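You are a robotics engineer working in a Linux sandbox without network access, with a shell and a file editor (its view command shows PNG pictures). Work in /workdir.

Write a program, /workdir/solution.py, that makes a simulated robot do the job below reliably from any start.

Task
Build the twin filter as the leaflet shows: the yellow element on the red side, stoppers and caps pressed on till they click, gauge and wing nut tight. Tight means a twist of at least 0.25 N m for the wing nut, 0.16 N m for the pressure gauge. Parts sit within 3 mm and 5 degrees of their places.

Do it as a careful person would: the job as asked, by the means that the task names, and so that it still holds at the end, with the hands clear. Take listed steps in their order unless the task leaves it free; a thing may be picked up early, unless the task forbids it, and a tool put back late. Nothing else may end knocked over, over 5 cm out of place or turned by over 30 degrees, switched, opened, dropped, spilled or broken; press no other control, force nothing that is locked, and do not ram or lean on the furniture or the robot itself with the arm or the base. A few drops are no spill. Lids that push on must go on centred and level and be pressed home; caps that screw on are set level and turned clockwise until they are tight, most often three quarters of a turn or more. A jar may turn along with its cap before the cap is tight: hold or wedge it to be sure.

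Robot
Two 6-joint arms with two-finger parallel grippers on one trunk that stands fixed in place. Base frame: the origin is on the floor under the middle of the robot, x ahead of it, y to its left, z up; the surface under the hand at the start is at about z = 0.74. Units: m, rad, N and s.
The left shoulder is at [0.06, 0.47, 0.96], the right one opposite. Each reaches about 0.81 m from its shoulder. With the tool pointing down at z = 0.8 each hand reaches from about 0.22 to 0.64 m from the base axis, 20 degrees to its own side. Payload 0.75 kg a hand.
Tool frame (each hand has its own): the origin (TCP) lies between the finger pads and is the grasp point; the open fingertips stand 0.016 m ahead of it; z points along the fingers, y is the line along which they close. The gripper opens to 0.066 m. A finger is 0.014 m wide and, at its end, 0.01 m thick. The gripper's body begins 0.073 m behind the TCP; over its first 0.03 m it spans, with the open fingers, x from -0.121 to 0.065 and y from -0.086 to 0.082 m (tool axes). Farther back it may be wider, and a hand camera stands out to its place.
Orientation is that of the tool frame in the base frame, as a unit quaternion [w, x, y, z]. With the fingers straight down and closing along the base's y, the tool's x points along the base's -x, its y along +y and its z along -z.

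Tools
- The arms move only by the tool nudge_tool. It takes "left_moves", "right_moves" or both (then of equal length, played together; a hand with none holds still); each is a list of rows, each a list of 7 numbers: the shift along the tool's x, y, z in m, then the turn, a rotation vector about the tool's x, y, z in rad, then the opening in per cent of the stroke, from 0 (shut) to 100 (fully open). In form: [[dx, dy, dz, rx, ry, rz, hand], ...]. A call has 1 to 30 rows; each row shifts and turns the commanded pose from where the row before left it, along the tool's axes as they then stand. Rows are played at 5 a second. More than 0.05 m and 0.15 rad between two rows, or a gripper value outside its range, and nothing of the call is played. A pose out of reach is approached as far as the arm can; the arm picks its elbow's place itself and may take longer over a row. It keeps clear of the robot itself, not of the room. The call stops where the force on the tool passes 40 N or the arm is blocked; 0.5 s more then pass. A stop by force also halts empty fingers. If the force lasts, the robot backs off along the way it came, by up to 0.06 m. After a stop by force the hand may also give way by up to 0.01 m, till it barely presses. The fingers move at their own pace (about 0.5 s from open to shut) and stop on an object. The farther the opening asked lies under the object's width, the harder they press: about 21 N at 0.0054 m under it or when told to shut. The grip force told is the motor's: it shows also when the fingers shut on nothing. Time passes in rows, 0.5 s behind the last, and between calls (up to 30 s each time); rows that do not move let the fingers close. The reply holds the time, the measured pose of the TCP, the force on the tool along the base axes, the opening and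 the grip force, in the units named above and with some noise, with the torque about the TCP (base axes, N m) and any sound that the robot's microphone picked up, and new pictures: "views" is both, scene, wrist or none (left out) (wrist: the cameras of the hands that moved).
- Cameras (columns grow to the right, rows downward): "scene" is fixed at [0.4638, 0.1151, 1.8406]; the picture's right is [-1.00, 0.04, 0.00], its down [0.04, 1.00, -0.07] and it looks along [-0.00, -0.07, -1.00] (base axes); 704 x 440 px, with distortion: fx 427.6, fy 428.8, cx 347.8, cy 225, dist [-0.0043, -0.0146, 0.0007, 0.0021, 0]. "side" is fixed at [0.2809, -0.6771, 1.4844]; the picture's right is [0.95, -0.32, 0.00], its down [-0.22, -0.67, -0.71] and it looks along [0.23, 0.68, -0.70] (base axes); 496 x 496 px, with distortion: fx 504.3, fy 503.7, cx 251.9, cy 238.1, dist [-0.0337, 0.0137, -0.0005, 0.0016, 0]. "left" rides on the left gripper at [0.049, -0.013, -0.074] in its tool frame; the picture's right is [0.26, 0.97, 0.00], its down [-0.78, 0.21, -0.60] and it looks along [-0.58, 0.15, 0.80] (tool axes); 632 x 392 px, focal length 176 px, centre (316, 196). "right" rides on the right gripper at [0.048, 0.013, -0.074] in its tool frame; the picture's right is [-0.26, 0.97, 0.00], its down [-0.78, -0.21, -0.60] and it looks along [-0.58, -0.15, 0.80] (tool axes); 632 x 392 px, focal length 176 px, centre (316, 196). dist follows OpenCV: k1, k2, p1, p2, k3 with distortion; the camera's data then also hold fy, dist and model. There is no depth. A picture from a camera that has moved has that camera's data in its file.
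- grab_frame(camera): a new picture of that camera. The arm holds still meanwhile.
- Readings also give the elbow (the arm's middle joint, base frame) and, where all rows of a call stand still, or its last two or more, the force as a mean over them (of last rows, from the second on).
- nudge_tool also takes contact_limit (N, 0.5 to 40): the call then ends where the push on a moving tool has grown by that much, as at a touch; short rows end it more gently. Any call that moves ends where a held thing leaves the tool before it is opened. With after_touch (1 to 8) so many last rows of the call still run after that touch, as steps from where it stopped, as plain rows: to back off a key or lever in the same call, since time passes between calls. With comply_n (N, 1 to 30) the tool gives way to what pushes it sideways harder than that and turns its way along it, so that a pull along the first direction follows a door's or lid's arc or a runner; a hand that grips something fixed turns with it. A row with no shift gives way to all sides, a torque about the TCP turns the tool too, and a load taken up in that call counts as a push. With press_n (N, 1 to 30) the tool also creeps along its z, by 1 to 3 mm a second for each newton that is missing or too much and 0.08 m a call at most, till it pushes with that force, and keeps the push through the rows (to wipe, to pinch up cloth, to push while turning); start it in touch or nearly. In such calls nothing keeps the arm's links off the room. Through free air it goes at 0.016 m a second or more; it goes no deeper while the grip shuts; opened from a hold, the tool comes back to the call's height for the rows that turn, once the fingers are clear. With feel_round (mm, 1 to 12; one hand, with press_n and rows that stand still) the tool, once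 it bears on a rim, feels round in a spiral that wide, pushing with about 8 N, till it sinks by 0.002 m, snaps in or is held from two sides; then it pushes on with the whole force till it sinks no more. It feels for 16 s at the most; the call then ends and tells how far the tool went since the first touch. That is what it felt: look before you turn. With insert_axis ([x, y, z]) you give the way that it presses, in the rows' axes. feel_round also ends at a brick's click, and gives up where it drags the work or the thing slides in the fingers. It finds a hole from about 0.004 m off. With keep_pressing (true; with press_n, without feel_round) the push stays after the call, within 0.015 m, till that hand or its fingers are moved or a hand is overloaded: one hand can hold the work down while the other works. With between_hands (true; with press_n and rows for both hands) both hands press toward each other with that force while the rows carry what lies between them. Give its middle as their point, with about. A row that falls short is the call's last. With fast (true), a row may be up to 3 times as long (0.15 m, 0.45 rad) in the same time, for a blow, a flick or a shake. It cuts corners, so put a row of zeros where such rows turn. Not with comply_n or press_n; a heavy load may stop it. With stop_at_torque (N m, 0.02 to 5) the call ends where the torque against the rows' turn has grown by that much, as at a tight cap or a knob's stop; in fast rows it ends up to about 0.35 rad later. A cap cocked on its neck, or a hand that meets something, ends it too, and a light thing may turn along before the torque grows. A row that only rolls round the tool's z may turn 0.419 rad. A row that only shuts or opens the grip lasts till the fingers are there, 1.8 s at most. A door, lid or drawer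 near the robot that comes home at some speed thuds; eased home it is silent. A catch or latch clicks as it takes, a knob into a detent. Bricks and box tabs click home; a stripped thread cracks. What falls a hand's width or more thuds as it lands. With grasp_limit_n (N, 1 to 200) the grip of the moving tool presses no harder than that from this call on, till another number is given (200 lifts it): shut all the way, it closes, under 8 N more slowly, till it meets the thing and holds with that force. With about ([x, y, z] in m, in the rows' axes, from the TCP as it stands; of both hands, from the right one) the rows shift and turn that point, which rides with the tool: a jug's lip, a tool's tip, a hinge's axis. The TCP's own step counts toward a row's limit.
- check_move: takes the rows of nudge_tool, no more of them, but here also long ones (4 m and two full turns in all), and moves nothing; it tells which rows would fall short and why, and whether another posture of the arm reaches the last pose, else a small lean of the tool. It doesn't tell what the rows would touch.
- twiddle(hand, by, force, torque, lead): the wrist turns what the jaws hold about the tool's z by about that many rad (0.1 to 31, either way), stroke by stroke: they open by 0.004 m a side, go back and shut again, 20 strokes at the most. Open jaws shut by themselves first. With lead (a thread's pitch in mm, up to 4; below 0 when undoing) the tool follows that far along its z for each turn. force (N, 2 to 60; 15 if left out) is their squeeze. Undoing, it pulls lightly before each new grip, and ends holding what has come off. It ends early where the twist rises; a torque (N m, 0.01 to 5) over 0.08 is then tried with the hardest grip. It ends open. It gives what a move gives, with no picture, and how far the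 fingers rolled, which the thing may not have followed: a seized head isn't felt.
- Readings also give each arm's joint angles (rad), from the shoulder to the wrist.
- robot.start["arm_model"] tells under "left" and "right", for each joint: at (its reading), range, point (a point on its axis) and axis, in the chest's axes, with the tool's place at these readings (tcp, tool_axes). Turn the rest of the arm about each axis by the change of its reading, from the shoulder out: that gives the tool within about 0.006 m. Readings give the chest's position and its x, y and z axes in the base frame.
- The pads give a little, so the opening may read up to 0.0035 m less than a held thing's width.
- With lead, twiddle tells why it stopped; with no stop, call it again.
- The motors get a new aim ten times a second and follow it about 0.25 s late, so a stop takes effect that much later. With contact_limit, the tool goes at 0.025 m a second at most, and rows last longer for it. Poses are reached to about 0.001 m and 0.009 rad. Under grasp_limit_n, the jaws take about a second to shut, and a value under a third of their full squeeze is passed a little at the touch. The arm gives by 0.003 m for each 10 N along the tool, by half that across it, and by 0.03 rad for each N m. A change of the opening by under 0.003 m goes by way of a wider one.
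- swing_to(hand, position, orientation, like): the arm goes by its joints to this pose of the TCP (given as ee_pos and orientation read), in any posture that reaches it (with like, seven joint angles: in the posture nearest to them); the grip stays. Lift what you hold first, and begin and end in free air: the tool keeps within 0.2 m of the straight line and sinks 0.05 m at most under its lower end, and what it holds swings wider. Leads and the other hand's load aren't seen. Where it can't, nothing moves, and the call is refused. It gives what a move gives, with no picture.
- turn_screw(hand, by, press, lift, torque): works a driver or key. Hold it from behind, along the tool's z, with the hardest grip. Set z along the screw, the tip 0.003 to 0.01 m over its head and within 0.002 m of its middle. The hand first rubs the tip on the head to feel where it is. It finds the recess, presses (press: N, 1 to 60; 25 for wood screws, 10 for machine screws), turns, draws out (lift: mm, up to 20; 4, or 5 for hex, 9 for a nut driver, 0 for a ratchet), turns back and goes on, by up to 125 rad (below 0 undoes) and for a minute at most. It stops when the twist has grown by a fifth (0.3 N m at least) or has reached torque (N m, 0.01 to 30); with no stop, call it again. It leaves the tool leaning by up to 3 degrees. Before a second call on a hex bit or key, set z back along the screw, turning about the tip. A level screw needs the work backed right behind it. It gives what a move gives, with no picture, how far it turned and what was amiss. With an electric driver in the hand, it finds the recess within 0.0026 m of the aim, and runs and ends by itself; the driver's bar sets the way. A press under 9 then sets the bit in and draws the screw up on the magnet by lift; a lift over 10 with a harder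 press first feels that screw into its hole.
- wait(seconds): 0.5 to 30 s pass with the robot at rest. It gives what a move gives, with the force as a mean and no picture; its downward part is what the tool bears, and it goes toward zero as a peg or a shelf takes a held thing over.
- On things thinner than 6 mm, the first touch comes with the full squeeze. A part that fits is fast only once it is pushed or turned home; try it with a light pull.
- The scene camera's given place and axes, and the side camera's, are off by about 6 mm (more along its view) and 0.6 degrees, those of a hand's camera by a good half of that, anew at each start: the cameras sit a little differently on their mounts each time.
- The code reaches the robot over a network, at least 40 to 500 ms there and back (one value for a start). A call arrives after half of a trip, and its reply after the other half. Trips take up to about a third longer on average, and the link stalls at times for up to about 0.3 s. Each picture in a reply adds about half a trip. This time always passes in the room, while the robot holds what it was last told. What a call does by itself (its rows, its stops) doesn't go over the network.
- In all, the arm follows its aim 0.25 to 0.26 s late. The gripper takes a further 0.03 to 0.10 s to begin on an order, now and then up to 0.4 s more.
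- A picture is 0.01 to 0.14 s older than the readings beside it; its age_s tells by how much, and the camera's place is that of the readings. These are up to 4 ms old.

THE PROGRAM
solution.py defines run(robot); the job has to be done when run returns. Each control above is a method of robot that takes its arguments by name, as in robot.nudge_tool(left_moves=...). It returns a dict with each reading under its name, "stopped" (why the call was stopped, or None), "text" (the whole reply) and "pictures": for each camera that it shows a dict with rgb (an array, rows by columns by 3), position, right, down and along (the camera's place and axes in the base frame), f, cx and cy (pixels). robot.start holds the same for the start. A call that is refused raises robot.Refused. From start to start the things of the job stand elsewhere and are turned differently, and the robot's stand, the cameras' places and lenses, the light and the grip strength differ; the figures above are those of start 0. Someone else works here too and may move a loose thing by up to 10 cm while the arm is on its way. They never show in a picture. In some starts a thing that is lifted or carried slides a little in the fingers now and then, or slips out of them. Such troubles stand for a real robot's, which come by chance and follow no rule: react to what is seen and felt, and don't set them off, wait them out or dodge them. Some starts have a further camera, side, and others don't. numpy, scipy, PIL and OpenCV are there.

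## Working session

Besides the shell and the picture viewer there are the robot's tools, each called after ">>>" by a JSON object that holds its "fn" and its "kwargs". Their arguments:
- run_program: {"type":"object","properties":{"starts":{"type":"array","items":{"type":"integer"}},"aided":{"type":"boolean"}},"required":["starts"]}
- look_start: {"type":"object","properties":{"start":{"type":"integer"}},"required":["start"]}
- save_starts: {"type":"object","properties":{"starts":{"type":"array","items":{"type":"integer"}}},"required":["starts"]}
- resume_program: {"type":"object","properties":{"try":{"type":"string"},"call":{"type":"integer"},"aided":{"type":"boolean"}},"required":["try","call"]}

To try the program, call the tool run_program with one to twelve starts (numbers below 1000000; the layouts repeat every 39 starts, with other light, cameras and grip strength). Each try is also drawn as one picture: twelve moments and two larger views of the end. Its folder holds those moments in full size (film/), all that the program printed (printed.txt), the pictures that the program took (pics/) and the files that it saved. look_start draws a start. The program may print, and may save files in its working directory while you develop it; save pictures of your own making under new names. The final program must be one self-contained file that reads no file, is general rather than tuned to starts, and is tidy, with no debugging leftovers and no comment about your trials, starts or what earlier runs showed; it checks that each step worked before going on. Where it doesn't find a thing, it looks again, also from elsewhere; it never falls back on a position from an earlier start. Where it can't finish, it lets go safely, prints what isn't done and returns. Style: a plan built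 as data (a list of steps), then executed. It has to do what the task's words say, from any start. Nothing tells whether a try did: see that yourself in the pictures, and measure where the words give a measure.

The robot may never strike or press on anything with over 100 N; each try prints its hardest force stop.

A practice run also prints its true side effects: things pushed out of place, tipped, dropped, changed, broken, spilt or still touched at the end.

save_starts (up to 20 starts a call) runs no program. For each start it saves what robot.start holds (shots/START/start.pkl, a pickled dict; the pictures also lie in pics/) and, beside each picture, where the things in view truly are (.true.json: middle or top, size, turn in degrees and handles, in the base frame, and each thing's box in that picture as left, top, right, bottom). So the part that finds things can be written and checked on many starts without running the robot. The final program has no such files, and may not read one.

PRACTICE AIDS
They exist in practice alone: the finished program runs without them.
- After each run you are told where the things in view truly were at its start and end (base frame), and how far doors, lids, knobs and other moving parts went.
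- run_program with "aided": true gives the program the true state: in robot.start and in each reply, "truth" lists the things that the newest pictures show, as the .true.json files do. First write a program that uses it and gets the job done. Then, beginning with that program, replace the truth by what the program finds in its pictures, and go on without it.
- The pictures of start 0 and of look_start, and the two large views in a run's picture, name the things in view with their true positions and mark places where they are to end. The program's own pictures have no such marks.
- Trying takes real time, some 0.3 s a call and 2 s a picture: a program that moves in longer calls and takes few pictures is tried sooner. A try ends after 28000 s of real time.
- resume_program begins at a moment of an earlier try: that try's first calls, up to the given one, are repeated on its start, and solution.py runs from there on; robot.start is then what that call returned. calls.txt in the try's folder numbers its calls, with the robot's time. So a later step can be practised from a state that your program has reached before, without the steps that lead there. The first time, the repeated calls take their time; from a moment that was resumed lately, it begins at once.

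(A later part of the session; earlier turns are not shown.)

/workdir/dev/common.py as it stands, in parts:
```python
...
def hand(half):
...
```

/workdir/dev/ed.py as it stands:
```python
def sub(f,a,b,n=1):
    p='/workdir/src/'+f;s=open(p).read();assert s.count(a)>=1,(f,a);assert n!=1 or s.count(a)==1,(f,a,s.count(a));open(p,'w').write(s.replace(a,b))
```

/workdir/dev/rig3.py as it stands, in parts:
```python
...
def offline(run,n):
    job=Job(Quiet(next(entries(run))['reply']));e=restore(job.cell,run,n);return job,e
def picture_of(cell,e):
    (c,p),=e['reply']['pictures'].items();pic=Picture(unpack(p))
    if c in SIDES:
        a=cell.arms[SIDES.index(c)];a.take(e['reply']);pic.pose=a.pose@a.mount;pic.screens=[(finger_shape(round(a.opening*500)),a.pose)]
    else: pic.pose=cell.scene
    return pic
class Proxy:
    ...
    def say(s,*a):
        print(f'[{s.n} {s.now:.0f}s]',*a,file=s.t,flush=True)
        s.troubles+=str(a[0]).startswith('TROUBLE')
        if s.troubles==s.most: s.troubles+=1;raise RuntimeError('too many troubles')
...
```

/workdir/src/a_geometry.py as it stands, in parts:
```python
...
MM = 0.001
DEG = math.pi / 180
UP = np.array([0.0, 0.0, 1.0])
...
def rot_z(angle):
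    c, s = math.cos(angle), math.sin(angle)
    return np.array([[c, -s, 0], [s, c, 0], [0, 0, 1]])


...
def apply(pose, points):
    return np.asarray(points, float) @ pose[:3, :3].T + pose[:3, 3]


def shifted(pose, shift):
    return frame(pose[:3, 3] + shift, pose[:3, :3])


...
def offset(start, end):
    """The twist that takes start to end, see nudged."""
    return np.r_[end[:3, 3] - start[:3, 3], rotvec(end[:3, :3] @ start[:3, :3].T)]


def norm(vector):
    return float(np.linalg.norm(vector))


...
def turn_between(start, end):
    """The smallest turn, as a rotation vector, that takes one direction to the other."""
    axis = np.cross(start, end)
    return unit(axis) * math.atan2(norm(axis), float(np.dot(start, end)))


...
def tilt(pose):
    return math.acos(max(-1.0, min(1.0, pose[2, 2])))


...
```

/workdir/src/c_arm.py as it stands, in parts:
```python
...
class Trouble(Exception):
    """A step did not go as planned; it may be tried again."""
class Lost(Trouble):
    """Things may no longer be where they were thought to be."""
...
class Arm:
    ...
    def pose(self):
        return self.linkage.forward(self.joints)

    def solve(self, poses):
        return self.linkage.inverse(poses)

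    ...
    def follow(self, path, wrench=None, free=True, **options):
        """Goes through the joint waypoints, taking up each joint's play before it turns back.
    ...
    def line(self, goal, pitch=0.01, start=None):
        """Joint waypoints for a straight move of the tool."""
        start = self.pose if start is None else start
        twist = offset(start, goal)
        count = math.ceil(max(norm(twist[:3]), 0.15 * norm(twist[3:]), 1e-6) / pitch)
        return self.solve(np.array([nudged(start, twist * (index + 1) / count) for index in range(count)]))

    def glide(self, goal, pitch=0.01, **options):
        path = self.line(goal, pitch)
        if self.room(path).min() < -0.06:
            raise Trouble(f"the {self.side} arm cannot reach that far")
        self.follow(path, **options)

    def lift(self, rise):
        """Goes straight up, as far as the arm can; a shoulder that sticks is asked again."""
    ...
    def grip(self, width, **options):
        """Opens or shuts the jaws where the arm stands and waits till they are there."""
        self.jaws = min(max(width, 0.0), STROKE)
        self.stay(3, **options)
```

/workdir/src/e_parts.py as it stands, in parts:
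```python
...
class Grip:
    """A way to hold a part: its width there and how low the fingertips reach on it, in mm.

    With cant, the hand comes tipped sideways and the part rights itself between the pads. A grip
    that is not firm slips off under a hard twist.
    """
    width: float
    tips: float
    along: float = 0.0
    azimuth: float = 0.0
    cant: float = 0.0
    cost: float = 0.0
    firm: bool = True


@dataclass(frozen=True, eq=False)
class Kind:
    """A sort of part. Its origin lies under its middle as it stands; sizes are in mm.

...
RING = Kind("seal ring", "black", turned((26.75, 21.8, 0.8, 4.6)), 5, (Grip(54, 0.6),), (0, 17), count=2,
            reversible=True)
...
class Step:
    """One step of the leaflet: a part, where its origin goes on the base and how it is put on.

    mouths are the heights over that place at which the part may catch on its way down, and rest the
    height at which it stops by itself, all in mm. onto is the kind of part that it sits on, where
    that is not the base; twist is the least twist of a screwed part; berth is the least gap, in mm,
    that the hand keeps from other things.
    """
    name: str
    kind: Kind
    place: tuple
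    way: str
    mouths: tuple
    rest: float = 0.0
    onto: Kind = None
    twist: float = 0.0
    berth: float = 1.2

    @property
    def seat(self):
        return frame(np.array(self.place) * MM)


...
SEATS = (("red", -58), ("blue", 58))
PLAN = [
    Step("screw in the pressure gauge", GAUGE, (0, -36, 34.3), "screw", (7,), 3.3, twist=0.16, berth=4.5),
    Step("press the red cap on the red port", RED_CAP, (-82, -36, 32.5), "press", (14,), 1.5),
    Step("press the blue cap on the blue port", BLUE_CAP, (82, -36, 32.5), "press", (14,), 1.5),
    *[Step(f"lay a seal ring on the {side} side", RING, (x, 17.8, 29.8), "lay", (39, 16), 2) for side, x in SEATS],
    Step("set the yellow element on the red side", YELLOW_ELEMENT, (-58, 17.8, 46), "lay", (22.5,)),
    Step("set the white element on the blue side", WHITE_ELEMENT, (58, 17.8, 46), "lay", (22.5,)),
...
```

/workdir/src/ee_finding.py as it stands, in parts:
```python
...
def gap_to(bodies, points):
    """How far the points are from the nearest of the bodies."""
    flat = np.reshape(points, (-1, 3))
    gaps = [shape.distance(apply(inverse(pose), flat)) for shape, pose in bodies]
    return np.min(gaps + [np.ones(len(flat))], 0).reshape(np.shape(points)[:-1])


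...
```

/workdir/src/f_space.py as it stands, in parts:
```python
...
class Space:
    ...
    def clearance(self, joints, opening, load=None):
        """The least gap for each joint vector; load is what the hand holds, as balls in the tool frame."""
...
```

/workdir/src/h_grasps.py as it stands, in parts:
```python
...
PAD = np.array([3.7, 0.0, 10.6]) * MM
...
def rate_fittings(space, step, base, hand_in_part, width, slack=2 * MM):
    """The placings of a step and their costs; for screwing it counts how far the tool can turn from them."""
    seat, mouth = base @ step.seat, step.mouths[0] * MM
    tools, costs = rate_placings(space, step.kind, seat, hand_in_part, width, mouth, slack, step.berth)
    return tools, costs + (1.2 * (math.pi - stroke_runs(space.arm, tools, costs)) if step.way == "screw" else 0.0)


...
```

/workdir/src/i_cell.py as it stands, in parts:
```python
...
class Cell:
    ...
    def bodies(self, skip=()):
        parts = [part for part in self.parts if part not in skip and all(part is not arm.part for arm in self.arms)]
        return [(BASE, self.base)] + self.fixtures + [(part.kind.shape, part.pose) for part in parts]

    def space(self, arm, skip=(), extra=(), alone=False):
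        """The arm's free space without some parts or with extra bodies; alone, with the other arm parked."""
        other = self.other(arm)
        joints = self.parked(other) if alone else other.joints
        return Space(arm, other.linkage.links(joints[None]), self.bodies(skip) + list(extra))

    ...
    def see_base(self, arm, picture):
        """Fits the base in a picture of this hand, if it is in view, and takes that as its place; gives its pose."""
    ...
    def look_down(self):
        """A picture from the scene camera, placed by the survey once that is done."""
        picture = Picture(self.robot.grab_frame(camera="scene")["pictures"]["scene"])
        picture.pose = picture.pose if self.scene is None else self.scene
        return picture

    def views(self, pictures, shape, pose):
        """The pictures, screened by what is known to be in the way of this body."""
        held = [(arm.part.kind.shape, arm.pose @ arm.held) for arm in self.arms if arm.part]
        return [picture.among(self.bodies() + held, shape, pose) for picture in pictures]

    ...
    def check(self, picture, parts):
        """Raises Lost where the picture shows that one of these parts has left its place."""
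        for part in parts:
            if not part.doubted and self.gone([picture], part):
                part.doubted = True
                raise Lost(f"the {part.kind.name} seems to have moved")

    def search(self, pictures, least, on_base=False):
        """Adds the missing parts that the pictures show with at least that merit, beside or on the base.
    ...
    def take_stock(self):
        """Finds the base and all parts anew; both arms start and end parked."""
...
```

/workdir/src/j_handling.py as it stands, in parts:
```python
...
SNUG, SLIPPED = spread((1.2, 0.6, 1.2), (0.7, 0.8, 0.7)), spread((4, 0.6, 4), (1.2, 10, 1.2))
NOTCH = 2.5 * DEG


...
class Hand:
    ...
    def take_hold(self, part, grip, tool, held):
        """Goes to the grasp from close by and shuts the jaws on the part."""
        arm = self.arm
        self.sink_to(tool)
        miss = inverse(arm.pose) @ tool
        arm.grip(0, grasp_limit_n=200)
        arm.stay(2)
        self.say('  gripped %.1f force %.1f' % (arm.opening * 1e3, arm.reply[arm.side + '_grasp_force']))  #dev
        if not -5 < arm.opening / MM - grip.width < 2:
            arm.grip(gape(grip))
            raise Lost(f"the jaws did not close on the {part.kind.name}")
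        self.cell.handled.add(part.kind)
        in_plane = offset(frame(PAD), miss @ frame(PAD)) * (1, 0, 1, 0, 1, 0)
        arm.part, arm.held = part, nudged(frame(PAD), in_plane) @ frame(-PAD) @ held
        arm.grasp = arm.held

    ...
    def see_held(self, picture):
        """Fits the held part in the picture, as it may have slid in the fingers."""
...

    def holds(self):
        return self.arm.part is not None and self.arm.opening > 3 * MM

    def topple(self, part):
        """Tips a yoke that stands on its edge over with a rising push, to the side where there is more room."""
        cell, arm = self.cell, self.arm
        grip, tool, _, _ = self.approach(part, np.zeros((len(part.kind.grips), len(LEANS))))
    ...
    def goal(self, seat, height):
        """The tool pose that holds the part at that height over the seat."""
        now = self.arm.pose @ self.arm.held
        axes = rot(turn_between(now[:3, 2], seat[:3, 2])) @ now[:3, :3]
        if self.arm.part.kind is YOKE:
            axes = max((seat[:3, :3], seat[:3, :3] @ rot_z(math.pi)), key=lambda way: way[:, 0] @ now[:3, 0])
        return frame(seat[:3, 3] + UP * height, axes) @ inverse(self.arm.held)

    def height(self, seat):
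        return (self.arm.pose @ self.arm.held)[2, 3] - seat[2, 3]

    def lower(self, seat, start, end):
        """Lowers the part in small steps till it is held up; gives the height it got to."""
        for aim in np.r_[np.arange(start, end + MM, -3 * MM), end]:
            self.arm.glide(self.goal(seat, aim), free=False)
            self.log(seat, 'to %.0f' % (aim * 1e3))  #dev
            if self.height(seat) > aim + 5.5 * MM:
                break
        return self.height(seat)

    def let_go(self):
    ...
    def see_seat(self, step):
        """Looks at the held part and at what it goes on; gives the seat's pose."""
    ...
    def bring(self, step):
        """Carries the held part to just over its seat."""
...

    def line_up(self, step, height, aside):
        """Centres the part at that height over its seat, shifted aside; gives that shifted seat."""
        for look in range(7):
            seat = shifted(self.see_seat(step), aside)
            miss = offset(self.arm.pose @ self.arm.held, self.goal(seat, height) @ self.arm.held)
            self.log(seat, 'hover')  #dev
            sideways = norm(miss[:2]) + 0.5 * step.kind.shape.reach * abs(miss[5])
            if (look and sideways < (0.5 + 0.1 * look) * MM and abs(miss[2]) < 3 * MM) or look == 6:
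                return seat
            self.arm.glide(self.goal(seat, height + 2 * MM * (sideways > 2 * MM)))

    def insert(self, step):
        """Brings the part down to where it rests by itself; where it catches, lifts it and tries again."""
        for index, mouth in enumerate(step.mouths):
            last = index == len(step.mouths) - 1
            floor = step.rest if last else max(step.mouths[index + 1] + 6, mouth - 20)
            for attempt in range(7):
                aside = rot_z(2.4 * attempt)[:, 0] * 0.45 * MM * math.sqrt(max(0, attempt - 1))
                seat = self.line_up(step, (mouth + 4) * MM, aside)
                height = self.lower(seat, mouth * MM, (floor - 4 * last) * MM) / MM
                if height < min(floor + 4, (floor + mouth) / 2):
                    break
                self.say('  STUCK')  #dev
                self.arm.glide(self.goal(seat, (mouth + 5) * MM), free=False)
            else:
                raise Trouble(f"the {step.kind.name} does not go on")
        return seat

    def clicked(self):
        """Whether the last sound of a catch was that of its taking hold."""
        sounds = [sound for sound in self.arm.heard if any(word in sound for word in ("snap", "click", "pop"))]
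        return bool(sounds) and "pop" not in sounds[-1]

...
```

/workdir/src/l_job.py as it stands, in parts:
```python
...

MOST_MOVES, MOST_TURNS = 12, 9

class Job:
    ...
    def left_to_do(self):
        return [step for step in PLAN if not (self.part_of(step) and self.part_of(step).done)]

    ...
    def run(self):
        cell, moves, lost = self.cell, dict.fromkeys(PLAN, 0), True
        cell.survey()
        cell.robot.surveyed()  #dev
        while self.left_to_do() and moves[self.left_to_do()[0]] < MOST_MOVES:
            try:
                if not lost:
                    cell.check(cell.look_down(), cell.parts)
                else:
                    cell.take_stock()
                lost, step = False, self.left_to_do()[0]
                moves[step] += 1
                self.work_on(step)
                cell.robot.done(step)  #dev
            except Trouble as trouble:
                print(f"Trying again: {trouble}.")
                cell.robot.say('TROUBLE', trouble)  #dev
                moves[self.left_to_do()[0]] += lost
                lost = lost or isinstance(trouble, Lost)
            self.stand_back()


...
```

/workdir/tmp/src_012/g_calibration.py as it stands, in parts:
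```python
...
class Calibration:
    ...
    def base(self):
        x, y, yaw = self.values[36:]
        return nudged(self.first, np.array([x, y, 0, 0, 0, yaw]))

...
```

```bash
cd /workdir && python - <<'E'
import glob,re,collections
st=collections.Counter();n=collections.Counter();tr=collections.Counter()
for f in sorted(glob.glob('runs/013_*/log.txt')):
    cur=None
    for l in open(f):
        m=re.search(r'MOVE (.*) \| (\w+) (.*) cost \S+ (.*)cpu',l)
        if m: cur=m.group(3);n[cur]+=('to' not in m.group(4))
        if 'STUCK' in l: st[cur]+=1
        if 'TROUBLE' in l: tr[l.split('TROUBLE')[1].strip()[:90]]+=1
for k in n: print(k,n[k],st[k])
for k,v in tr.most_common(): print(v,k)
E
cat src/d_fitting.py | sed -n 1,259p
```

```text
pressure gauge 11 0
red port cap 17 1
blue port cap 11 0
seal ring 20 13
yellow filter element 8 0
white filter element 20 89
green stopper 17 1
polished tube 18 2
tube lid 12 0
blue yoke 12 3
wing nut 6 0
None 17 0
12 the white filter element does not go on
12 no hand can get at the polished tube
7 the jaws did not close on the red port cap
5 the yoke had to be pushed over
5 no hand can get at the red port cap
2 the left arm was stopped: stopped in row 7 (left hand): the held thing left the tool; the 
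2 the blue port cap lies the other way up
2 the blue yoke seems to have moved
2 the base is not where it was
1 the jaws did not close on the green stopper
1 the blue port cap is not where it was
1 the right arm finds no free way
1 the seal ring does not sit in its place
1 the right arm was stopped: stopped in row 9 (right hand): the held thing left the tool; th
1 the right arm was stopped: stopped in row 7 (right hand): the held thing left the tool; th
1 the left arm was stopped: stopped in row 5 (left hand): the force on the tool passed its l
1 back the left arm was stopped: stopped in row 9 (left hand): the arm was blocked; the comm
1 the white filter element is not where it was
1 the green stopper cannot be fitted as it is held
1 the left arm was stopped: stopped in row 1 (left hand): the held thing left the tool; the 
1 the left arm was stopped: stopped in row 11 (left hand): the held thing left the tool; the
1 ', trouble)  #dev
1 the green stopper is not where it was
1 the tube lid is not where it was
from c_arm import *  #dev


# ---------------------------------------------------------------- pictures and edge fitting

def to_tones(rgb):
    """Brightness and two colour differences, scaled so that like steps count alike."""
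    red, green, blue = np.moveaxis(np.sqrt(np.asarray(rgb, np.float32) + 12) * 16, -1, 0)
    return np.stack([(red + green + blue) / 3, (red - green) * 0.8, (red + green - 2 * blue) * 0.4], -1)


class Picture:
    """One camera picture, made a plain pinhole view, with its edge maps.

    screens are the bodies (shape and pose) that may hide what is looked for.
    """

    BINS = 8

    def __init__(self, data):
        self.rgb = np.ascontiguousarray(data["rgb"])
        self.focal = np.array([data["f"], data.get("fy", data["f"])], float)
        self.centre = np.array([data["cx"], data["cy"]], float) - 0.5
        if "dist" in data:
            matrix = np.array([[self.focal[0], 0, self.centre[0]], [0, self.focal[1], self.centre[1]], [0, 0, 1]])
            self.rgb = cv2.undistort(self.rgb, matrix, np.array(data["dist"], float))
        axes = np.array([data["right"], data["down"], data["along"]], float).T
        self.pose = frame(data["position"], Rotation.from_matrix(axes).as_matrix())
        self.height, self.width = self.rgb.shape[:2]
        self.tones = cv2.GaussianBlur(to_tones(self.rgb), (0, 0), 0.6)
        self.maps, self.screens = {}, []

    def among(self, bodies, shape, pose):
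        """The same picture, screened also by those of the bodies that may hide some of this one."""
        view, eye = copy(self), self.pose[:3, 3]
        way, view.screens = apply(pose, shape.middle) - eye, list(self.screens)
        for other, other_pose in bodies:
            towards = apply(other_pose, other.middle) - eye
            sines = np.clip([shape.reach / norm(way), other.reach / norm(towards)], 0, 1)
            itself = other is shape and norm(way - towards) < 0.6 * shape.reach
            if not itself and math.acos(min(1.0, unit(way) @ unit(towards))) < np.arcsin(sines).sum():
                view.screens.append((other, other_pose))
        return view

    def pixels(self, local):
        """Pixels of points given in the camera's own frame."""
        return local[..., :2] / local[..., 2:].clip(5 * MM) * self.focal + self.centre

    def project(self, points):
        return self.pixels(apply(inverse(self.pose), points))

    def rays(self, pixels):
        flat = (np.asarray(pixels, float) - self.centre) / self.focal
        return np.concatenate([flat, np.ones(flat.shape[:-1] + (1,))], -1) @ self.pose[:3, :3].T

    def on_level(self, pixels, z):
        rays = self.rays(pixels)
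        return self.pose[:3, 3] + rays * (z - self.pose[2, 3]) / rays[..., 2:].clip(None, -1e-3)

    def in_sight(self, points):
        """Which of the points lie in the picture and behind no screen."""
        local = apply(inverse(self.pose), points)
        pixels = self.pixels(local)
        seen = (local[:, 2] > 0.015) & ((pixels > 3) & (pixels < (self.width - 4, self.height - 4))).all(1)
        for shape, pose in self.screens:
            if seen.any():
                back = inverse(pose)
                seen[seen] = ~shape.hides(apply(back, points[seen]), apply(back, self.pose[:3, 3]), 1.0 * MM)
        return seen

    def sample(self, maps, pixels, layers):
        """The maps' values at the pixels, each from its own layer."""
        column = (pixels[..., 0] + 0.5).astype(int).clip(0, self.width - 1)
        row = (pixels[..., 1] + 0.5).astype(int).clip(0, self.height - 1)
        return maps[layers, row, column].astype(np.float32)

    def direction(self, normals):
        return np.round(np.arctan2(normals[:, 1], normals[:, 0]) / math.pi * self.BINS).astype(int) % self.BINS

    def edges(self):
        """For each pixel, how clear an edge it is and the angle of that edge's normal."""
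        if "edges" not in self.maps:
            gx, gy = (cv2.Sobel(self.tones, cv2.CV_32F, *order, scale=1 / 8) for order in ((1, 0), (0, 1)))
            xx, yy, xy = (gx * gx).sum(2), (gy * gy).sum(2), (gx * gy).sum(2)
            power = np.hypot(xx - yy, 2 * xy)
            self.maps["edges"] = power / (power + 0.7 * cv2.blur(power, (7, 7)) + 9), np.arctan2(2 * xy, xx - yy) / 2
        return self.maps["edges"]

    def edge_map(self, slack):
        """For each edge direction, how well an edge within slack pixels agrees with it."""
        if slack not in self.maps:
            strength, angle = self.edges()
            kernel, layers = cv2.getStructuringElement(cv2.MORPH_ELLIPSE, (2 * slack + 1,) * 2), []
            for index in range(self.BINS):
                agreement = np.cos(2 * (angle - index * math.pi / self.BINS)).clip(0)
                wide = cv2.GaussianBlur(cv2.dilate(strength * agreement * agreement ** 2, kernel), (0, 0), 0.6 * slack)
                layers.append(wide - 0.5 * cv2.blur(wide, (25, 25)))
            self.maps[slack] = np.array(layers, np.float16)
        return self.maps[slack]

    def edge_peaks(self, pixels, normals, span):
        """Offsets and weights of the edges that cross each normal within span pixels."""
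        steps = np.arange(-span - 1, span + 1.01, 0.5)
        line = pixels[:, None] + steps[:, None] * normals[:, None]
        across = normals[:, None, ::-1] * (1, -1)
        profile = sum(cv2.remap(self.tones, (line + side * across).astype(np.float32), None, cv2.INTER_LINEAR,
                                borderMode=cv2.BORDER_REPLICATE) for side in (-1, 0, 1)) / 3
        slope = np.linalg.norm(profile[:, 2:] - profile[:, :-2], axis=2)
        before, here, after = slope[:, :-2], slope[:, 1:-1], slope[:, 2:]
        bend = (2 * here - before - after).clip(1e-6)
        offsets = steps[2:-2] + 0.25 * ((after - before) / bend).clip(-1, 1)
        weights = here ** 2 / (here ** 2 + 25 + 0.1 * slope.max(1, keepdims=True) ** 2)
        weights = weights * ((here > before) & (here >= after))
        best = np.argsort(-weights, axis=1)[:, :4]
        return np.take_along_axis(offsets, best, 1), np.take_along_axis(weights, best, 1)


@dataclass
class Fit:
    """A fitted pose, its covariance, the share of edge points found and how many were in view."""
    pose: np.ndarray
    cov: np.ndarray
    score: float
    count: int
    surprise: float = 0.0

    def merit(self):
        return (self.score - 0.3) * math.sqrt(self.count) - 0.03 * self.surprise


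def visible_edges(picture, shape, pose):
    """The shape's edge points (turned, about its origin) in sight, with their pixels and normals."""
    eye = apply(inverse(pose), picture.pose[:3, 3])
    points, tangents = shape.edges(eye)
    keep = np.flatnonzero(~shape.hides(points, eye))
    keep = keep[picture.in_sight(apply(pose, points[keep]))]
    pixels, ahead = picture.project(apply(pose, points[keep] + np.array([0, MM])[:, None, None] * tangents[keep]))
    normals = (ahead - pixels)[:, ::-1] * (1, -1) / np.linalg.norm(ahead - pixels, axis=1, keepdims=True).clip(1e-9)
    return points[keep] @ pose[:3, :3].T, pixels, normals


def pixel_rates(picture, pose, arms):
    """How the pixels of points at arms from the pose's origin move with a twist: (n, 2, 6)."""
    axes = picture.pose[:3, :3]
    local = (arms + pose[:3, 3] - picture.pose[:3, 3]) @ axes
    depth = local[:, 2, None, None]
    shift = (axes.T[:2] - (local[:, :2, None] / depth) * axes.T[2]) / depth * picture.focal[:, None]
    return np.concatenate([shift, np.cross(arms[:, None], shift)], 2)


def refine(pictures, shape, pose, prior, cov, blurs=(2.5, 1.5, 0.9, 0.6)):
    """Pulls the shape's edges onto the pictures' edges, held by a prior pose with covariance."""
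    stiffness = np.linalg.inv(cov)
    firmness, score, count = stiffness, 0.0, 0
    for blur in blurs:
        rows, offsets, weights = [], [], []
        for picture in pictures:
            arms, pixels, normals = visible_edges(picture, shape, pose)
            if len(arms):
                rows.append(np.einsum("ni,nij->nj", normals, pixel_rates(picture, pose, arms)))
                peaks = picture.edge_peaks(pixels, normals, math.ceil(2 * blur + 1))
                offsets.append(peaks[0])
                weights.append(peaks[1])
        if sum(map(len, rows)) < 8:
            return Fit(pose, cov, 0.0, 0)
        rows, offsets, weights = np.vstack(rows), np.vstack(offsets), np.vstack(weights)
        count, twist, pull = len(rows), np.zeros(6), offset(pose, prior)
        trust = min(1.0, math.sqrt(60 / count)) / max(blur, 0.8) ** 2
        for _ in range(4):
            match = weights * np.exp(-0.5 * ((offsets - (rows @ twist)[:, None]) / blur) ** 2)
            share = match / (match.sum(1, keepdims=True) + 0.2)
            firmness = stiffness + trust * (rows.T * share.sum(1)) @ rows
            twist = np.linalg.solve(firmness, trust * rows.T @ (share * offsets).sum(1) + stiffness @ pull)
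        score = float((weights * np.exp(-0.5 * (offsets - (rows @ twist)[:, None]) ** 2 / 0.8)).max(1).mean())
        pose = nudged(pose, twist)
    error = offset(prior, pose)
    return Fit(pose, np.linalg.inv(firmness), score, count, float(error @ stiffness @ error))


def edge_probes(pictures, shape, pose, most):
    """Up to most of the shape's edge points in sight, by picture: (picture, points, edge directions)."""
    seen = [(picture, *visible_edges(picture, shape, pose)) for picture in pictures]
    share, probes = min(1.0, most / max(1, sum(len(entry[1]) for entry in seen))), []
    for picture, arms, _, normals in seen:
        chosen = np.linspace(0, len(arms) - 1, round(share * len(arms))).astype(int)
        if len(chosen):
            probes.append((picture, arms[chosen], picture.direction(normals[chosen])))
    return probes


def rate_twists(probes, pose, twists, slack):
    """How well the probes meet edges after each twist of the pose, and their pixels then."""
    turnings = Rotation.from_rotvec(twists[:, 3:]).as_matrix().transpose(0, 2, 1)
    values, pixels = [], []
    for picture, arms, bins in probes:
        axes, origins = picture.pose[:3, :3], pose[:3, 3] + twists[:, :3] - picture.pose[:3, 3]
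        pixels.append(picture.pixels(arms @ (turnings @ axes) + (origins @ axes)[:, None]))
        values.append(picture.sample(picture.edge_map(slack), pixels[-1], bins))
    return np.hstack(values).mean(1), np.hstack(pixels)


def likely_poses(pictures, shape, prior, cov, keep, tries):
    """Tries many poses around the prior against the edge maps; gives the best that differ."""
    probes = edge_probes(pictures, shape, prior, 160)
    if sum(len(arms) for _, arms, _ in probes) < 8:
        return [prior]
    rng, root = np.random.default_rng(0), np.linalg.cholesky(cov)

    def rate(draws, slack):
        scores, pixels = rate_twists(probes, prior, draws @ root.T, slack)
        return scores - 0.003 * (draws ** 2).sum(1), pixels

    rates = np.vstack([pixel_rates(picture, prior, arms) for picture, arms, _ in probes]) @ root
    gains, ways = np.linalg.eigh(np.einsum("nij,nik->jk", rates, rates) / len(rates))
    draws = np.vstack([np.zeros(6), rng.normal(size=(tries, 6))])
    for slack, jitter in ((3, 2.5), (3, 1.5), (1, 0.8)):
        best = draws[np.argsort(-rate(draws, slack)[0])[:min(40, tries // 20)]]
        steps = np.minimum(0.5, jitter / np.sqrt(gains.clip(1e-9))) / 1.5
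        draws = np.vstack([best, np.repeat(best, 12, 0) + (rng.normal(size=(len(best) * 12, 6)) * steps) @ ways.T])
    scores, pixels = rate(draws, 1)
    found = []
    for index in np.argsort(-scores)[:200]:
        if all(np.abs(pixels[index] - pixels[other]).mean() > 1.5 for other in found):
            found.append(index)
            if len(found) == keep:
                break
    return [nudged(prior, root @ draws[index]) for index in found]


def locate(pictures, shape, prior, cov, keep=3, tries=1500):
    """The best fit of the shape near the prior pose."""
    starts = likely_poses(pictures, shape, prior, cov, keep, tries)
    return max((refine(pictures, shape, start, prior, cov) for start in starts), key=Fit.merit)


def track(pictures, shape, pose, close, wide):
    """The fit close to the pose, or one from the wider prior where that is clearly better."""
    near, far = locate(pictures, shape, pose, close, 2, 500), locate(pictures, shape, pose, wide)
    return (far, True) if far.score > near.score + 0.08 else (near, False)


def scan(picture, shape, area, yaws=(-math.pi, math.pi), keep=6):
    """Finds a large upright thing on the table anywhere in the area (x0, x1, y0, y1)."""
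    spots = np.mgrid[area[0]:area[1]:0.012, area[2]:area[3]:0.012, TABLE:TABLE + 1].reshape(3, -1).T
    edges, axes, best = picture.edge_map(3), picture.pose[:3, :3], []
    local = ((spots - picture.pose[:3, 3]) @ axes).astype(np.float32)
    for yaw in np.arange(*yaws, 0.012 / shape.reach):
        arms, _, normals = visible_edges(picture, shape, frame(spots.mean(0), rot_z(yaw)))
        chosen = np.linspace(0, len(arms) - 1, min(len(arms), 90)).astype(int)
        pixels = picture.pixels(local[:, None] + (arms[chosen] @ axes).astype(np.float32))
        scores = picture.sample(edges, pixels, picture.direction(normals[chosen])).mean(1)
        best += [(scores[index], frame(spots[index], rot_z(yaw))) for index in np.argsort(-scores)[:2]]
    poses = []
    for _, pose in sorted(best, key=lambda entry: -entry[0]):
        apart = [offset(pose, other) for other in poses]
        if len(poses) < keep and all(norm(twist[:3]) + shape.reach * norm(twist[3:]) > 0.03 for twist in apart):
            poses.append(pose)
    fits = [locate([picture], shape, pose, spread((8, 8, 10), (0.6, 0.6, 3)), keep=2, tries=500) for pose in poses]
    return max(fits, key=Fit.merit)
```

```bash
cd /workdir && cat tmp/plan.py; grep -h -A8 "MOVE lay a seal" runs/013_*/log.txt | grep "grasp 0" | awk '{print $6}' | sort -n | uniq -c | tr '\n' ';'; cat dev/ed.py; cat src/f_space.py
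```

```text
import sys,json; sys.path[:0]=['/workdir/dev','/workdir/src']
from data import *
from l_job import *
def layout(n):
    s=pickle.load(open(f'shots/{n}/start.pkl','rb'));T=json.load(open(f'shots/{n}/pics/000_scene.true.json'))['things']
    for c in('left','right','side'):
        try: U=json.load(open(f'shots/{n}/pics/000_{c}.true.json'))['things']
        except FileNotFoundError: continue
        T+=[u for u in U if not any(t['name']==u['name'] and t['centre']==u['centre'] for t in T)]
    cell=Cell(R0(s));cell.base=truth_pose(T[0])
    f=f'tmp/fix{n}.pkl'
    if not os.path.exists(f):
        pic=Picture(s['pictures']['scene']);seen=locate([pic],BASE,cell.base,spread(12,1),tries=3000).pose
        pickle.dump([upright(cell.base@inverse(seen)@scan(pic,sh,a,(-120*DEG,-60*DEG),4).pose) for sh,a in((LEAFLET,(.54,.88,-.3,.3)),(BOARDS[0],(.24,.56,.08,.48)),(BOARDS[1],(.24,.56,-.48,-.08)))],open(f,'wb'))
    cell.fixtures=list(zip((LEAFLET,*BOARDS),pickle.load(open(f,'rb'))))
    for a in cell.arms: a.read=cell.parked(a)
    for t in T[1:]:
        k=K[t['name']];P=frame(np.array(t['centre'])-UP*k.height*MM/2,rot_z(t['yaw']*DEG));P[2,3]=max(P[2,3],TABLE)
        if t['tilt']>40: P=shifted(resting(k,t['tilt']*DEG,t['yaw']*DEG),(*t['centre'][:2],TABLE+(.009 if t['foot_top_z'][0]>.745 else 0)))
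        cell.parts.append(as_part(k,[],Fit(P,spread(1,1),1,1)))
    cell.table=SPOTS[...,0]>pickle.load(open('tmp/edge.pkl','rb'))[n]
    return cell
def sim(n,upto=99):
    cell=layout(n);pl=Planner(cell);out=[];t0=time.process_time()
    for i,st in enumerate(PLAN[:upto]):
        if not any(p.kind.name==st.kind.name for p in cell.loose()): out.append('-');continue
        for k in range(6):
            m=pl.next_move(st)
            if not np.isfinite(m.cost): out.append(f'FAIL({st.kind.name})');break
            if m.part.kind is EDGEWISE_YOKE: out.append('topple%.0f'%m.cost);m.part.kind=YOKE;continue
            if m.place is None:
                m.part.step,m.part.on_base=st,st.seat;cell.move_base(cell.base);out.append(m.arm.side[0]+'%.0f'%m.cost);break
            out.append('[%s%s %s %.0f]'%('' if m.part.kind is st.kind else 'BLOCK ',m.part.kind.name.split()[-1],m.arm.side[0],m.cost));m.part.pose=m.place
    print(n,'%.0fs'%(time.process_time()-t0),*out,flush=True)
    return cell,pl
if __name__=='__main__':
  for n in map(int,sys.argv[1:]): sim(n)
      3 -20;     12 -10;      8 0;      8 [;      2 [-0.1;      1 [-0.3;      1 [-0.4;      1 [-0.5;      1 [-0.6;      1 [-0.7;      1 [-0.8;      1 [-1.5;     28 10;      9 20;      3 30;      3 40;      3 50;def sub(f,a,b,n=1):
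    p='/workdir/src/'+f;s=open(p).read();assert s.count(a)>=1,(f,a);assert n!=1 or s.count(a)==1,(f,a,s.count(a));open(p,'w').write(s.replace(a,b))
from ee_finding import *  #dev


# ---------------------------------------------------------------- free space

PLATFORM = Shape(slabs=[(box(-400, 185, -610, 610), 770, 834)], pitch=200)
FINGER_BALLS = ((13.8, 2.0, 2.2, 1.5, 6.5), (9, 3.1, 2.8, 0, 7.2), (4, 4.4, 3.5, -1, 7.6), (-2, 5.9, 4.4, -2, 8),
                (-9, 7.5, 5.5, -3.5, 8.5), (-18, 9.7, 7.2, -5.5, 9), (-29, 12.4, 9, -8, 10), (-41, 15, 11, -11, 17),
                (-52, 15.5, 12, -12, 19), (-64, 16, 13, -11, 11))
JOINT_SWEEP = np.array([0.6, 0.6, 0.5, 0.25, 0.3, 0.2])


@lru_cache(None)
def hand_balls(side, opening_mm):
    """The hand as balls (x, y, z, radius) in the tool frame, those of the fingers first."""
    balls = [(x, sign * (opening_mm / 2 + y), z, radius) for z, y, radius, x0, x1 in FINGER_BALLS
             for x in np.linspace(x0, x1, 3) for sign in (-1, 1)]
    balls += [(x, y, -90, 21) for x in (-7, 7) for y in range(-72, 73, 24)]
    balls += [(x, y, -88, 21) for x in (-16, 16) for y in (-14, 14)]
    lens = -13 if side == "left" else 13
    balls += [(53, lens, -82, 21), (35, lens, -92, 18), (-50, 0, -117, 24), (-93, 0, -125, 40)]
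    balls += [(-3, 0, -122, 37), (0, 0, -160, 37), (0, 0, -200, 40)]
    return np.array(balls, float) * MM


def to_segment(points, start, end):
    """Distances of points (n, m, 3) from segments (n, 3)."""
    way, apart = (end - start)[:, None], points - start[:, None]
    share = ((apart * way).sum(2) / (way * way).sum(2)).clip(0, 1)
    return np.linalg.norm(apart - share[..., None] * way, axis=2)


class Space:
    """What the arm has to keep clear of: the table, the robot itself and the given bodies.

    other holds the links of the other arm; near the ends of a route no more than the gap close is asked for.
    """

    FAR = 0.04

    def __init__(self, arm, other, bodies):
        self.arm, self.other, self.close = arm, other, self.FAR
        self.bodies = [(shape, inverse(pose), apply(pose, shape.middle)) for shape, pose in bodies]
        self.bodies.append((PLATFORM, np.eye(4), PLATFORM.middle))

    def clearance(self, joints, opening, load=None):
        """The least gap for each joint vector; load is what the hand holds, as balls in the tool frame."""
        balls = hand_balls(self.arm.side, round(opening / MM))
        balls = balls if load is None else np.vstack([load, balls])
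        elbow, wrist, tool, _ = self.arm.linkage.links(joints)
        shoulder = np.broadcast_to(self.arm.linkage.shoulder, elbow.shape)
        hand = balls[:, :3] @ tool[:, :3, :3].transpose(0, 2, 1) + tool[:, None, :3, 3]
        outer, sizes = hand[:, :-3], balls[:-3, 3]
        limbs = ((elbow, wrist, 0.022), (shoulder, elbow, 0.04), (shoulder - UP * 0.12, shoulder, 0.075))
        gaps = 3 * np.min([(to_segment(outer, start, end) - sizes - radius).min(1) for start, end, radius in limbs], 0)
        forearm = wrist[:, None] + np.linspace(0.15, 1, 6)[:, None] * (elbow - wrist)[:, None]
        points, radii = np.concatenate([hand, forearm], 1), np.r_[balls[:, 3], [0.042] * 6]
        for start, end, radius in ((self.other[0], self.other[1], 0.06), (self.other[1], self.other[2][:, :3, 3], 0.14)):
            gaps = np.minimum(gaps, (to_segment(points[:, -13:], start, end) - radii[-13:] - radius).min(1))
        each = (points[..., 2] - TABLE - radii).clip(None, self.FAR).ravel()
        flat, radii = points.reshape(-1, 3), np.tile(radii, len(points))
        squares = (flat * flat).sum(1)
        for shape, back, middle in self.bodies:
            near = np.flatnonzero(squares - 2 * flat @ middle + middle @ middle < (shape.reach + radii + each) ** 2)
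            if len(near):
                each[near] = np.minimum(each[near], shape.distance(apply(back, flat[near])) - radii[near])
        return np.minimum(gaps, each.reshape(len(points), -1).min(1))

    @staticmethod
    def between(start, end, pitch):
        """Joint waypoints after start up to end, about pitch apart at the hand."""
        count = math.ceil(max(norm((end - start) * JOINT_SWEEP) / pitch, 1e-6))
        return start + (end - start) * np.arange(1, count + 1)[:, None] / count

    def passable(self, path, ends, opening, load, margin):
        """Whether the path keeps the margin; near its ends it may come as close as these do."""
        tools = self.arm.linkage.forward(np.vstack([ends, path]))[:, :3, 3]
        away = np.linalg.norm(tools[2:, None] - tools[:2], axis=2)
        at_ends = (self.clearance(ends, opening, load) - 1.5 * MM).clip(None, self.close)
        needed = (at_ends + away * margin / 0.12).min(1).clip(None, margin)
        return all((self.clearance(path[part], opening, load) >= needed[part]).all()
                   for part in (slice(None, None, 4), slice(None)))

    def route(self, goal, opening, load=None):
        """Joint waypoints from where the arm stands to the goal, round whatever is in the way."""
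        start, rng = self.arm.joints, np.random.default_rng(0)
        ends = np.array([start, goal])
        line = self.arm.line(self.arm.linkage.forward(goal))
        smooth = np.abs(np.diff(np.vstack([start, line, goal]), axis=0)).max() < 0.25
        if smooth and self.arm.room(line).min() > -0.03 and self.passable(line, ends, opening, load, 0.022):
            return line[::-3][::-1]
        stops = []
        for pose in self.arm.linkage.forward(ends):
            ways = [UP * 0.04, UP * 0.1, UP * 0.18, -0.05 * pose[:3, 2], UP * 0.05 - 0.1 * pose[:3, 2]]
            ways += list(UP * 0.1 + rng.normal(size=(6, 3)) * 0.05)
            stops += [self.arm.solve(shifted(pose, way)) for way in ways]
        for share in np.tile((0.0, 0.5, 1.0), 8):
            stops.append(start + share * (goal - start) - (0, rng.uniform(0, 0.9), 0, 0, 0, 0)
                         + rng.normal(size=6) * (0.1, 0.05, 0.3, 0.2, 0.3, 0.3))
        stops = np.array(stops)
        stops = stops[self.arm.room(stops) > 0]
        gaps = self.clearance(stops, opening, load)
        for margin in (0.022, 0.012, 0.005):
            path = self.search(np.vstack([ends, stops[gaps > margin / 2]]), opening, load, margin)
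            if path is not None:
                return path
        raise Trouble(f"the {self.arm.side} arm finds no free way")

    def search(self, stops, opening, load, margin):
        """The shortest chain of stops from the first to the second that keeps the margin."""
        costs, checked = np.linalg.norm((stops[:, None] - stops) * JOINT_SWEEP, axis=2) + 0.05, set()
        for _ in range(250):
            total, towards_goal = dijkstra(costs, indices=1, return_predecessors=True)
            if not np.isfinite(total[0]):
                break
            order = [0]
            while order[-1] != 1:
                order.append(towards_goal[order[-1]])
            legs = list(zip(order, order[1:]))
            for a, b in [leg for leg in legs if leg not in checked]:
                if not self.passable(self.between(stops[a], stops[b], 0.012), stops[:2], opening, load, margin):
                    costs[a, b] = costs[b, a] = np.inf
                    break
                checked.add((a, b))
            else:
                return np.vstack([self.between(stops[a], stops[b], 0.04) for a, b in legs])
        return None
```

```bash
cd /workdir && python - <<'E'
import sys; sys.path.insert(0,'dev')
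from ed import sub
# grips
sub('e_parts.py','''    firm: bool = True

''','''    firm: bool = True

    def fits(self, opening):
        return -5 < opening / MM - self.width < 2

''')
sub('j_handling.py','''        if not -5 < arm.opening / MM - grip.width < 2:
''','''        if not grip.fits(arm.opening):
''')
sub('j_handling.py','''    def holds(self):
        return self.arm.part is not None and self.arm.opening > 3 * MM
''','''    def holds(self):
        """Whether the jaws are shut on their part, not on nothing or on a post that it has slid down."""
        arm = self.arm
        in_the_open = gap_to(self.cell.bodies(), apply(arm.pose, PAD)[None])[0] > 4 * MM
        return any(grip.fits(arm.opening) for grip in arm.part.kind.grips) or (arm.opening > 3 * MM and in_the_open)
''')
sub('j_handling.py','''    def lower(self, seat, start, end):
        """Lowers the part in small steps till it is held up; gives the height it got to."""
        for aim in np.r_[np.arange(start, end + MM, -3 * MM), end]:
            self.arm.glide(self.goal(seat, aim), free=False)
            self.log(seat, 'to %.0f' % (aim * 1e3))  #dev
            if self.height(seat) > aim + 5.5 * MM:
                break
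        return self.height(seat)
''','''    def askew(self):
        return norm(turn_between((self.arm.pose @ self.arm.held)[:3, 2], UP)) > 8 * DEG

    def ease(self, goal, sways):
        """Glides to a pose close by; with sways the hand rolls to and fro meanwhile, so that rubber does not catch."""
        arm = self.arm
        if sways:
            rolls = np.linspace(-1, 1, 9) * 3 * DEG / max(math.sin(tilt(goal)), 0.75)
            gaps = self.cell.space(arm).clearance(arm.solve(goal) + np.outer(rolls, WRIST_ROLL), arm.opening)
            rolls, path = rolls[gaps > min(gaps[4], 2.5 * MM) - 0.5 * MM], arm.line(goal, 0.5 * MM)
            path[:-1] += np.outer(np.resize(rolls[[0, -1]], len(path) - 1), WRIST_ROLL)
            arm.follow(path, free=False)
        else:
            arm.glide(goal, free=False)
        if not self.holds():
            raise Lost(f"the {arm.part.kind.name} has slipped out")

    def lower(self, seat, start, end, sways=False):
        """Lowers the part in small steps till it is held up."""
        for aim in np.r_[np.arange(start, end + MM, -3 * MM), end]:
            self.ease(self.goal(seat, aim), sways)
            self.log(seat, 'to %.0f' % (aim * 1e3))  #dev
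            if self.height(seat) > aim + (3.5 if sways else 5.5) * MM:
                break
''')
sub('j_handling.py','''NOTCH = 2.5 * DEG
''','''NOTCH, WRIST_ROLL = 2.5 * DEG, np.eye(6)[5]
''')
sub('j_handling.py','''    def line_up(self, step, height, aside):
        """Centres the part at that height over its seat, shifted aside; gives that shifted seat."""
        for look in range(7):
            seat = shifted(self.see_seat(step), aside)
''','''    def draw_out(self, step, seat):
        """Lifts the held part straight up till it is clear of what it goes on."""
        self.arm.lift((step.mouths[0] + 12) * MM - self.height(seat))

    def line_up(self, step, height, aside):
        """Centres the part at that height over its seat, shifted aside; gives that shifted seat."""
        for look in range(7):
            seat = shifted(self.see_seat(step), aside)
            if self.askew():
                self.draw_out(step, seat)
                raise Trouble(f"the {step.kind.name} has turned in the fingers")
''')
sub('j_handling.py','''            floor = step.rest if last else max(step.mouths[index + 1] + 6, mouth - 20)
''','''            floor, sways = step.rest if last else max(step.mouths[index + 1] + 6, mouth - 20), last and step.sways
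''')
sub('j_handling.py','''                height = self.lower(seat, mouth * MM, (floor - 4 * last) * MM) / MM
                if height < min(floor + 4, (floor + mouth) / 2):
                    break
                self.say('  STUCK')  #dev
                self.arm.glide(self.goal(seat, (mouth + 5) * MM), free=False)
            else:
                raise Trouble(f"the {step.kind.name} does not go on")
''','''                self.lower(seat, mouth * MM, (floor - 4 * last) * MM, sways)
                back = self.goal(seat, (mouth + 5) * MM)
                if sways:
                    self.see_held(self.cell.look(self.arm))
                    self.log(seat, 'seen')  #dev
                if self.height(seat) < min(floor + 4, (floor + mouth) / 2) * MM and not self.askew():
                    break
                self.say('  STUCK')  #dev
                self.ease(back, sways)
            else:
                self.draw_out(step, seat)
                raise Trouble(f"the {step.kind.name} does not go on")
''')
sub('e_parts.py','''    that the hand keeps from other things.
''','''    that the hand keeps from other things; with sways the part is worked through its last mouth.
''')
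sub('e_parts.py','''    berth: float = 1.2

''','''    berth: float = 1.2
    sways: bool = False

''')
sub('e_parts.py','''    *[Step(f"lay a seal ring on the {side} side", RING, (x, 17.8, 29.8), "lay", (39, 16), 2) for side, x in SEATS],
''','''    *[Step(f"lay a seal ring on the {side} side", RING, (x, 17.8, 29.8), "lay", (39, 16), 2, sways=True)
      for side, x in SEATS],
''')
sub('h_grasps.py','''    """The placings of a step and their costs; for screwing it counts how far the tool can turn from them."""
''','''    """The placings of a step and their costs; swaying needs a steep tool, screwing room to turn it."""
''')
sub('h_grasps.py','''    return tools, costs + (1.2''','''    costs += step.sways * 8 * (tools[..., 2, 2] + math.cos(35 * DEG)).clip(0)
    return tools, costs + (1.2''')
sub('l_job.py','''        cell, moves, lost = self.cell, dict.fromkeys(PLAN, 0), True
''','''        cell, moves, lost = self.cell, dict.fromkeys(PLAN, 0), True
''')
sub('l_job.py','''            try:
                if not lost:
                    cell.check(cell.look_down(), cell.parts)
                else:
                    cell.take_stock()
                lost, step = False, self.left_to_do()[0]
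                moves[step] += 1
''','''            moves[self.left_to_do()[0]] += 1
            try:
                if lost:
                    cell.take_stock()
                else:
                    cell.check(cell.look_down(), cell.parts)
                lost, step = False, self.left_to_do()[0]
''')
sub('l_job.py','''                moves[self.left_to_do()[0]] += lost
''','')
sub('l_job.py','MOST_MOVES, MOST_TURNS = 12, 9','MOST_MOVES, MOST_TURNS = 14, 9')
E
cat src/a_geometry.py | sed -n 1,100p; cat dev/probe4.py; grep -n "def gap_to" -A6 src/*.py
```

```text
import math
from copy import copy
from dataclasses import dataclass
from functools import lru_cache
from itertools import chain, combinations

import cv2
import numpy as np
from scipy.sparse.csgraph import dijkstra
from scipy.spatial import ConvexHull
from scipy.spatial.transform import Rotation

MM = 0.001
DEG = math.pi / 180
UP = np.array([0.0, 0.0, 1.0])
TABLE = 0.74
SIDES = ("left", "right")


# ---------------------------------------------------------------- rigid motions

def rot(vector):
    return cv2.Rodrigues(np.asarray(vector, float).reshape(3, 1))[0]


def rotvec(matrix):
    return Rotation.from_matrix(matrix).as_rotvec()


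def rot_z(angle):
    c, s = math.cos(angle), math.sin(angle)
    return np.array([[c, -s, 0], [s, c, 0], [0, 0, 1]])


def frame(origin=(0, 0, 0), axes=None):
    pose = np.eye(4)
    pose[:3, 3] = origin
    if axes is not None:
        pose[:3, :3] = axes
    return pose


def inverse(pose):
    return frame(-pose[:3, :3].T @ pose[:3, 3], pose[:3, :3].T)


def apply(pose, points):
    return np.asarray(points, float) @ pose[:3, :3].T + pose[:3, 3]


def shifted(pose, shift):
    return frame(pose[:3, 3] + shift, pose[:3, :3])


def nudged(pose, twist):
    """The pose shifted by twist[:3] and turned about its own origin by twist[3:]."""
    return frame(pose[:3, 3] + twist[:3], rot(twist[3:]) @ pose[:3, :3])


def offset(start, end):
    """The twist that takes start to end, see nudged."""
    return np.r_[end[:3, 3] - start[:3, 3], rotvec(end[:3, :3] @ start[:3, :3].T)]


def norm(vector):
    return float(np.linalg.norm(vector))


def unit(vector):
    return np.asarray(vector, float) / max(norm(vector), 1e-12)


def skew(v):
    return np.array([[0, -v[2], v[1]], [v[2], 0, -v[0]], [-v[1], v[0], 0.0]])


def lever(arm):
    """Maps a twist about one point to the same motion about a point that lies arm away."""
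    matrix = np.eye(6)
    matrix[:3, 3:] = -skew(arm)
    return matrix


def turn_between(start, end):
    """The smallest turn, as a rotation vector, that takes one direction to the other."""
    axis = np.cross(start, end)
    return unit(axis) * math.atan2(norm(axis), float(np.dot(start, end)))


def heading(vector):
    return math.atan2(vector[1], vector[0])


def tilt(pose):
    return math.acos(max(-1.0, min(1.0, pose[2, 2])))


def spread(shift, turn):
    """The covariance of a twist, from standard deviations in mm and degrees."""
    return np.diag(np.r_[np.broadcast_to(shift, 3) * MM, np.broadcast_to(turn, 3) * DEG] ** 2)
"""ring release probe"""
import rig3
from rig3 import *
import l_job
STEP=PLAN[3]
def fit(job,hand,step):
    cell,arm,P=job.cell,hand.arm,job.cell.robot;rng=np.random.default_rng(int(abs(cell.base[0,3])*1e6));part=arm.part
    while job.cycles<10:
        size=(0,0.8,0,1.3,0,1.8,0.8,2.4,1.3,1.8)[job.cycles];job.cycles+=1
        hand.bring(step)
        seat=hand.line_up(step,43*MM,np.zeros(3));hand.lower(seat,39*MM,22*MM)
        aside=rot_z(rng.uniform(0,6.3))[:,0]*size*MM
        seat=shifted(hand.line_up(step,16.5*MM,aside),-aside)
        now=arm.pose@arm.held;e=(now-seat)[:3,3]*1e3;et=arm.pose[:3,:3].T@(e*(1,1,0));tl=norm(turn_between(now[:3,2],seat[:3,2]))/DEG
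        part.pose,part.cov=seat,spread(2,1);arm.part=None
        arm.grip(arm.opening+11*MM);arm.stay(2)
        hand.withdraw(part);P.tag('inspect')
        pic=cell.look(arm);P.tag('');base=cell.see_base(arm,pic);pose=base@step.seat
        P.say('RELEASE',arm.side,'lean %.0f'%(180-tilt(arm.pose)/DEG),'err %.1f'%norm(e[:2]),'tool',et.round(1)[:2],'h %.1f'%e[2],'tilt %.1f'%tl,'->',P.on_base(RING,step.place))
        f,off=track(cell.views([pic],RING.shape,pose),RING.shape,pose,spread(1,(1,1,.1)),spread((3,3,6),(12,12,.1)))
        part.pose,part.cov=f.pose,f.cov+spread(1,1)
        if job.cycles<10: hand.pick(part,job.planner.fittings(arm,step,[part]))
def main(robot):
    Job.cycles=0;Job.fit=fit;Job.left_to_do=lambda job:[STEP] if job.cycles<10 else []
    rig3.main(robot)
src/ee_finding.py:21:def gap_to(bodies, points):
src/ee_finding.py-22-    """How far the points are from the nearest of the bodies."""
src/ee_finding.py-23-    flat = np.reshape(points, (-1, 3))
src/ee_finding.py-24-    gaps = [shape.distance(apply(inverse(pose), flat)) for shape, pose in bodies]
src/ee_finding.py-25-    return np.min(gaps + [np.ones(len(flat))], 0).reshape(np.shape(points)[:-1])
src/ee_finding.py-26-
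src/ee_finding.py-27-
```

```bash
cd /workdir && python - <<'E'
import sys; sys.path.insert(0,'dev')
from ed import sub
p='/workdir/src/j_handling.py';s=open(p).read()
a=s.index('    def draw_out(self');b=s.index('    def clicked(self')
s=s[:a]+'''    def line_up(self, step, height, aside):
        """Centres the part at that height over its seat, shifted aside; gives that shifted seat."""
        for look in range(7):
            seat = shifted(self.see_seat(step), aside)
            miss = offset(self.arm.pose @ self.arm.held, self.goal(seat, height) @ self.arm.held)
            self.log(seat, 'hover')  #dev
            sideways = norm(miss[:2]) + 0.5 * step.kind.shape.reach * abs(miss[5])
            if (look and sideways < (0.5 + 0.1 * look) * MM and abs(miss[2]) < 3 * MM) or look == 6 or self.askew():
                return seat
            self.arm.glide(self.goal(seat, height + 2 * MM * (sideways > 2 * MM)))

    def pass_mouth(self, step, mouth, later):
        """Takes the part through a mouth, down to the later one; where it catches, lifts it and tries again.

        Gives the seat's pose, or None if the part does not pass or has turned in the fingers.
        """
        floor, sways = max(later + 6, mouth - 20) if later else step.rest, step.sways and not later
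        for attempt in range(6):
            aside = rot_z(2.4 * attempt)[:, 0] * 0.5 * MM * math.sqrt(max(0, attempt - 1))
            seat = self.line_up(step, (mouth + 4) * MM, aside)
            if self.askew():
                break
            self.lower(seat, mouth * MM, (floor if later else floor - 4) * MM, sways)
            back = self.goal(seat, (mouth + 5) * MM)
            if sways:
                self.see_held(self.cell.look(self.arm))
                self.log(seat, 'seen')  #dev
            if self.height(seat) < min(floor + 4, (floor + mouth) / 2) * MM and not self.askew():
                return seat
            self.say('  STUCK')  #dev
            self.ease(back, sways)
        return None

    def insert(self, step):
        """Brings the part down to where it rests by itself; gives the seat's pose."""
        for _ in range(2):
            self.bring(step)
            self.arm.heard.clear()
            for mouth, later in zip(step.mouths, step.mouths[1:] + (0,)):
                seat = self.pass_mouth(step, mouth, later)
                if seat is None:
                    break
            else:
                return seat
            self.say('  DRAW OUT')  #dev
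            self.arm.lift((step.mouths[0] + 12) * MM - self.height(self.cell.base @ step.seat))
        raise Trouble(f"the {step.kind.name} does not go on")

'''+s[b:]
open(p,'w').write(s)
sub('l_job.py','''        hand.bring(step)
        hand.arm.heard.clear()
''','')
E
cat > tmp/insp.py <<'E'
import sys; sys.path[:0]=['/workdir/dev','/workdir/src']
from rig3 import *
import glob,re
out=[]
for d in sorted(glob.glob('runs/014_*')):
    run=d.split('/')[1];lab={}
    for l in open(d+'/log.txt'):
        m=re.match(r'\[(\d+) .*RELEASE.*-> true \[(.*)\] tilt (\d+)',l)
        if m: lab[int(m[1])]=(np.array(m[2].split(),float),int(m[3]))
    for n,(c,t) in lab.items():
        job,e=offline(run,n);cell=job.cell;(side,_),=e['reply']['pictures'].items();arm=cell.arms[SIDES.index(side)];pic=picture_of(cell,e)
        cell.robot.say=lambda *a:None
        seat=cell.see_base(arm,pic)@PLAN[3].seat
        v=cell.views([pic],RING.shape,seat)[0]
        out.append((run,n,c,t,e['reply']['pictures'][side],pic.pose,arm.pose,arm.opening,cell.base.copy(),seat))
pickle.dump(out,open('tmp/insp.pkl','wb'));print(len(out))
E
python tmp/insp.py
```

```text
68
```

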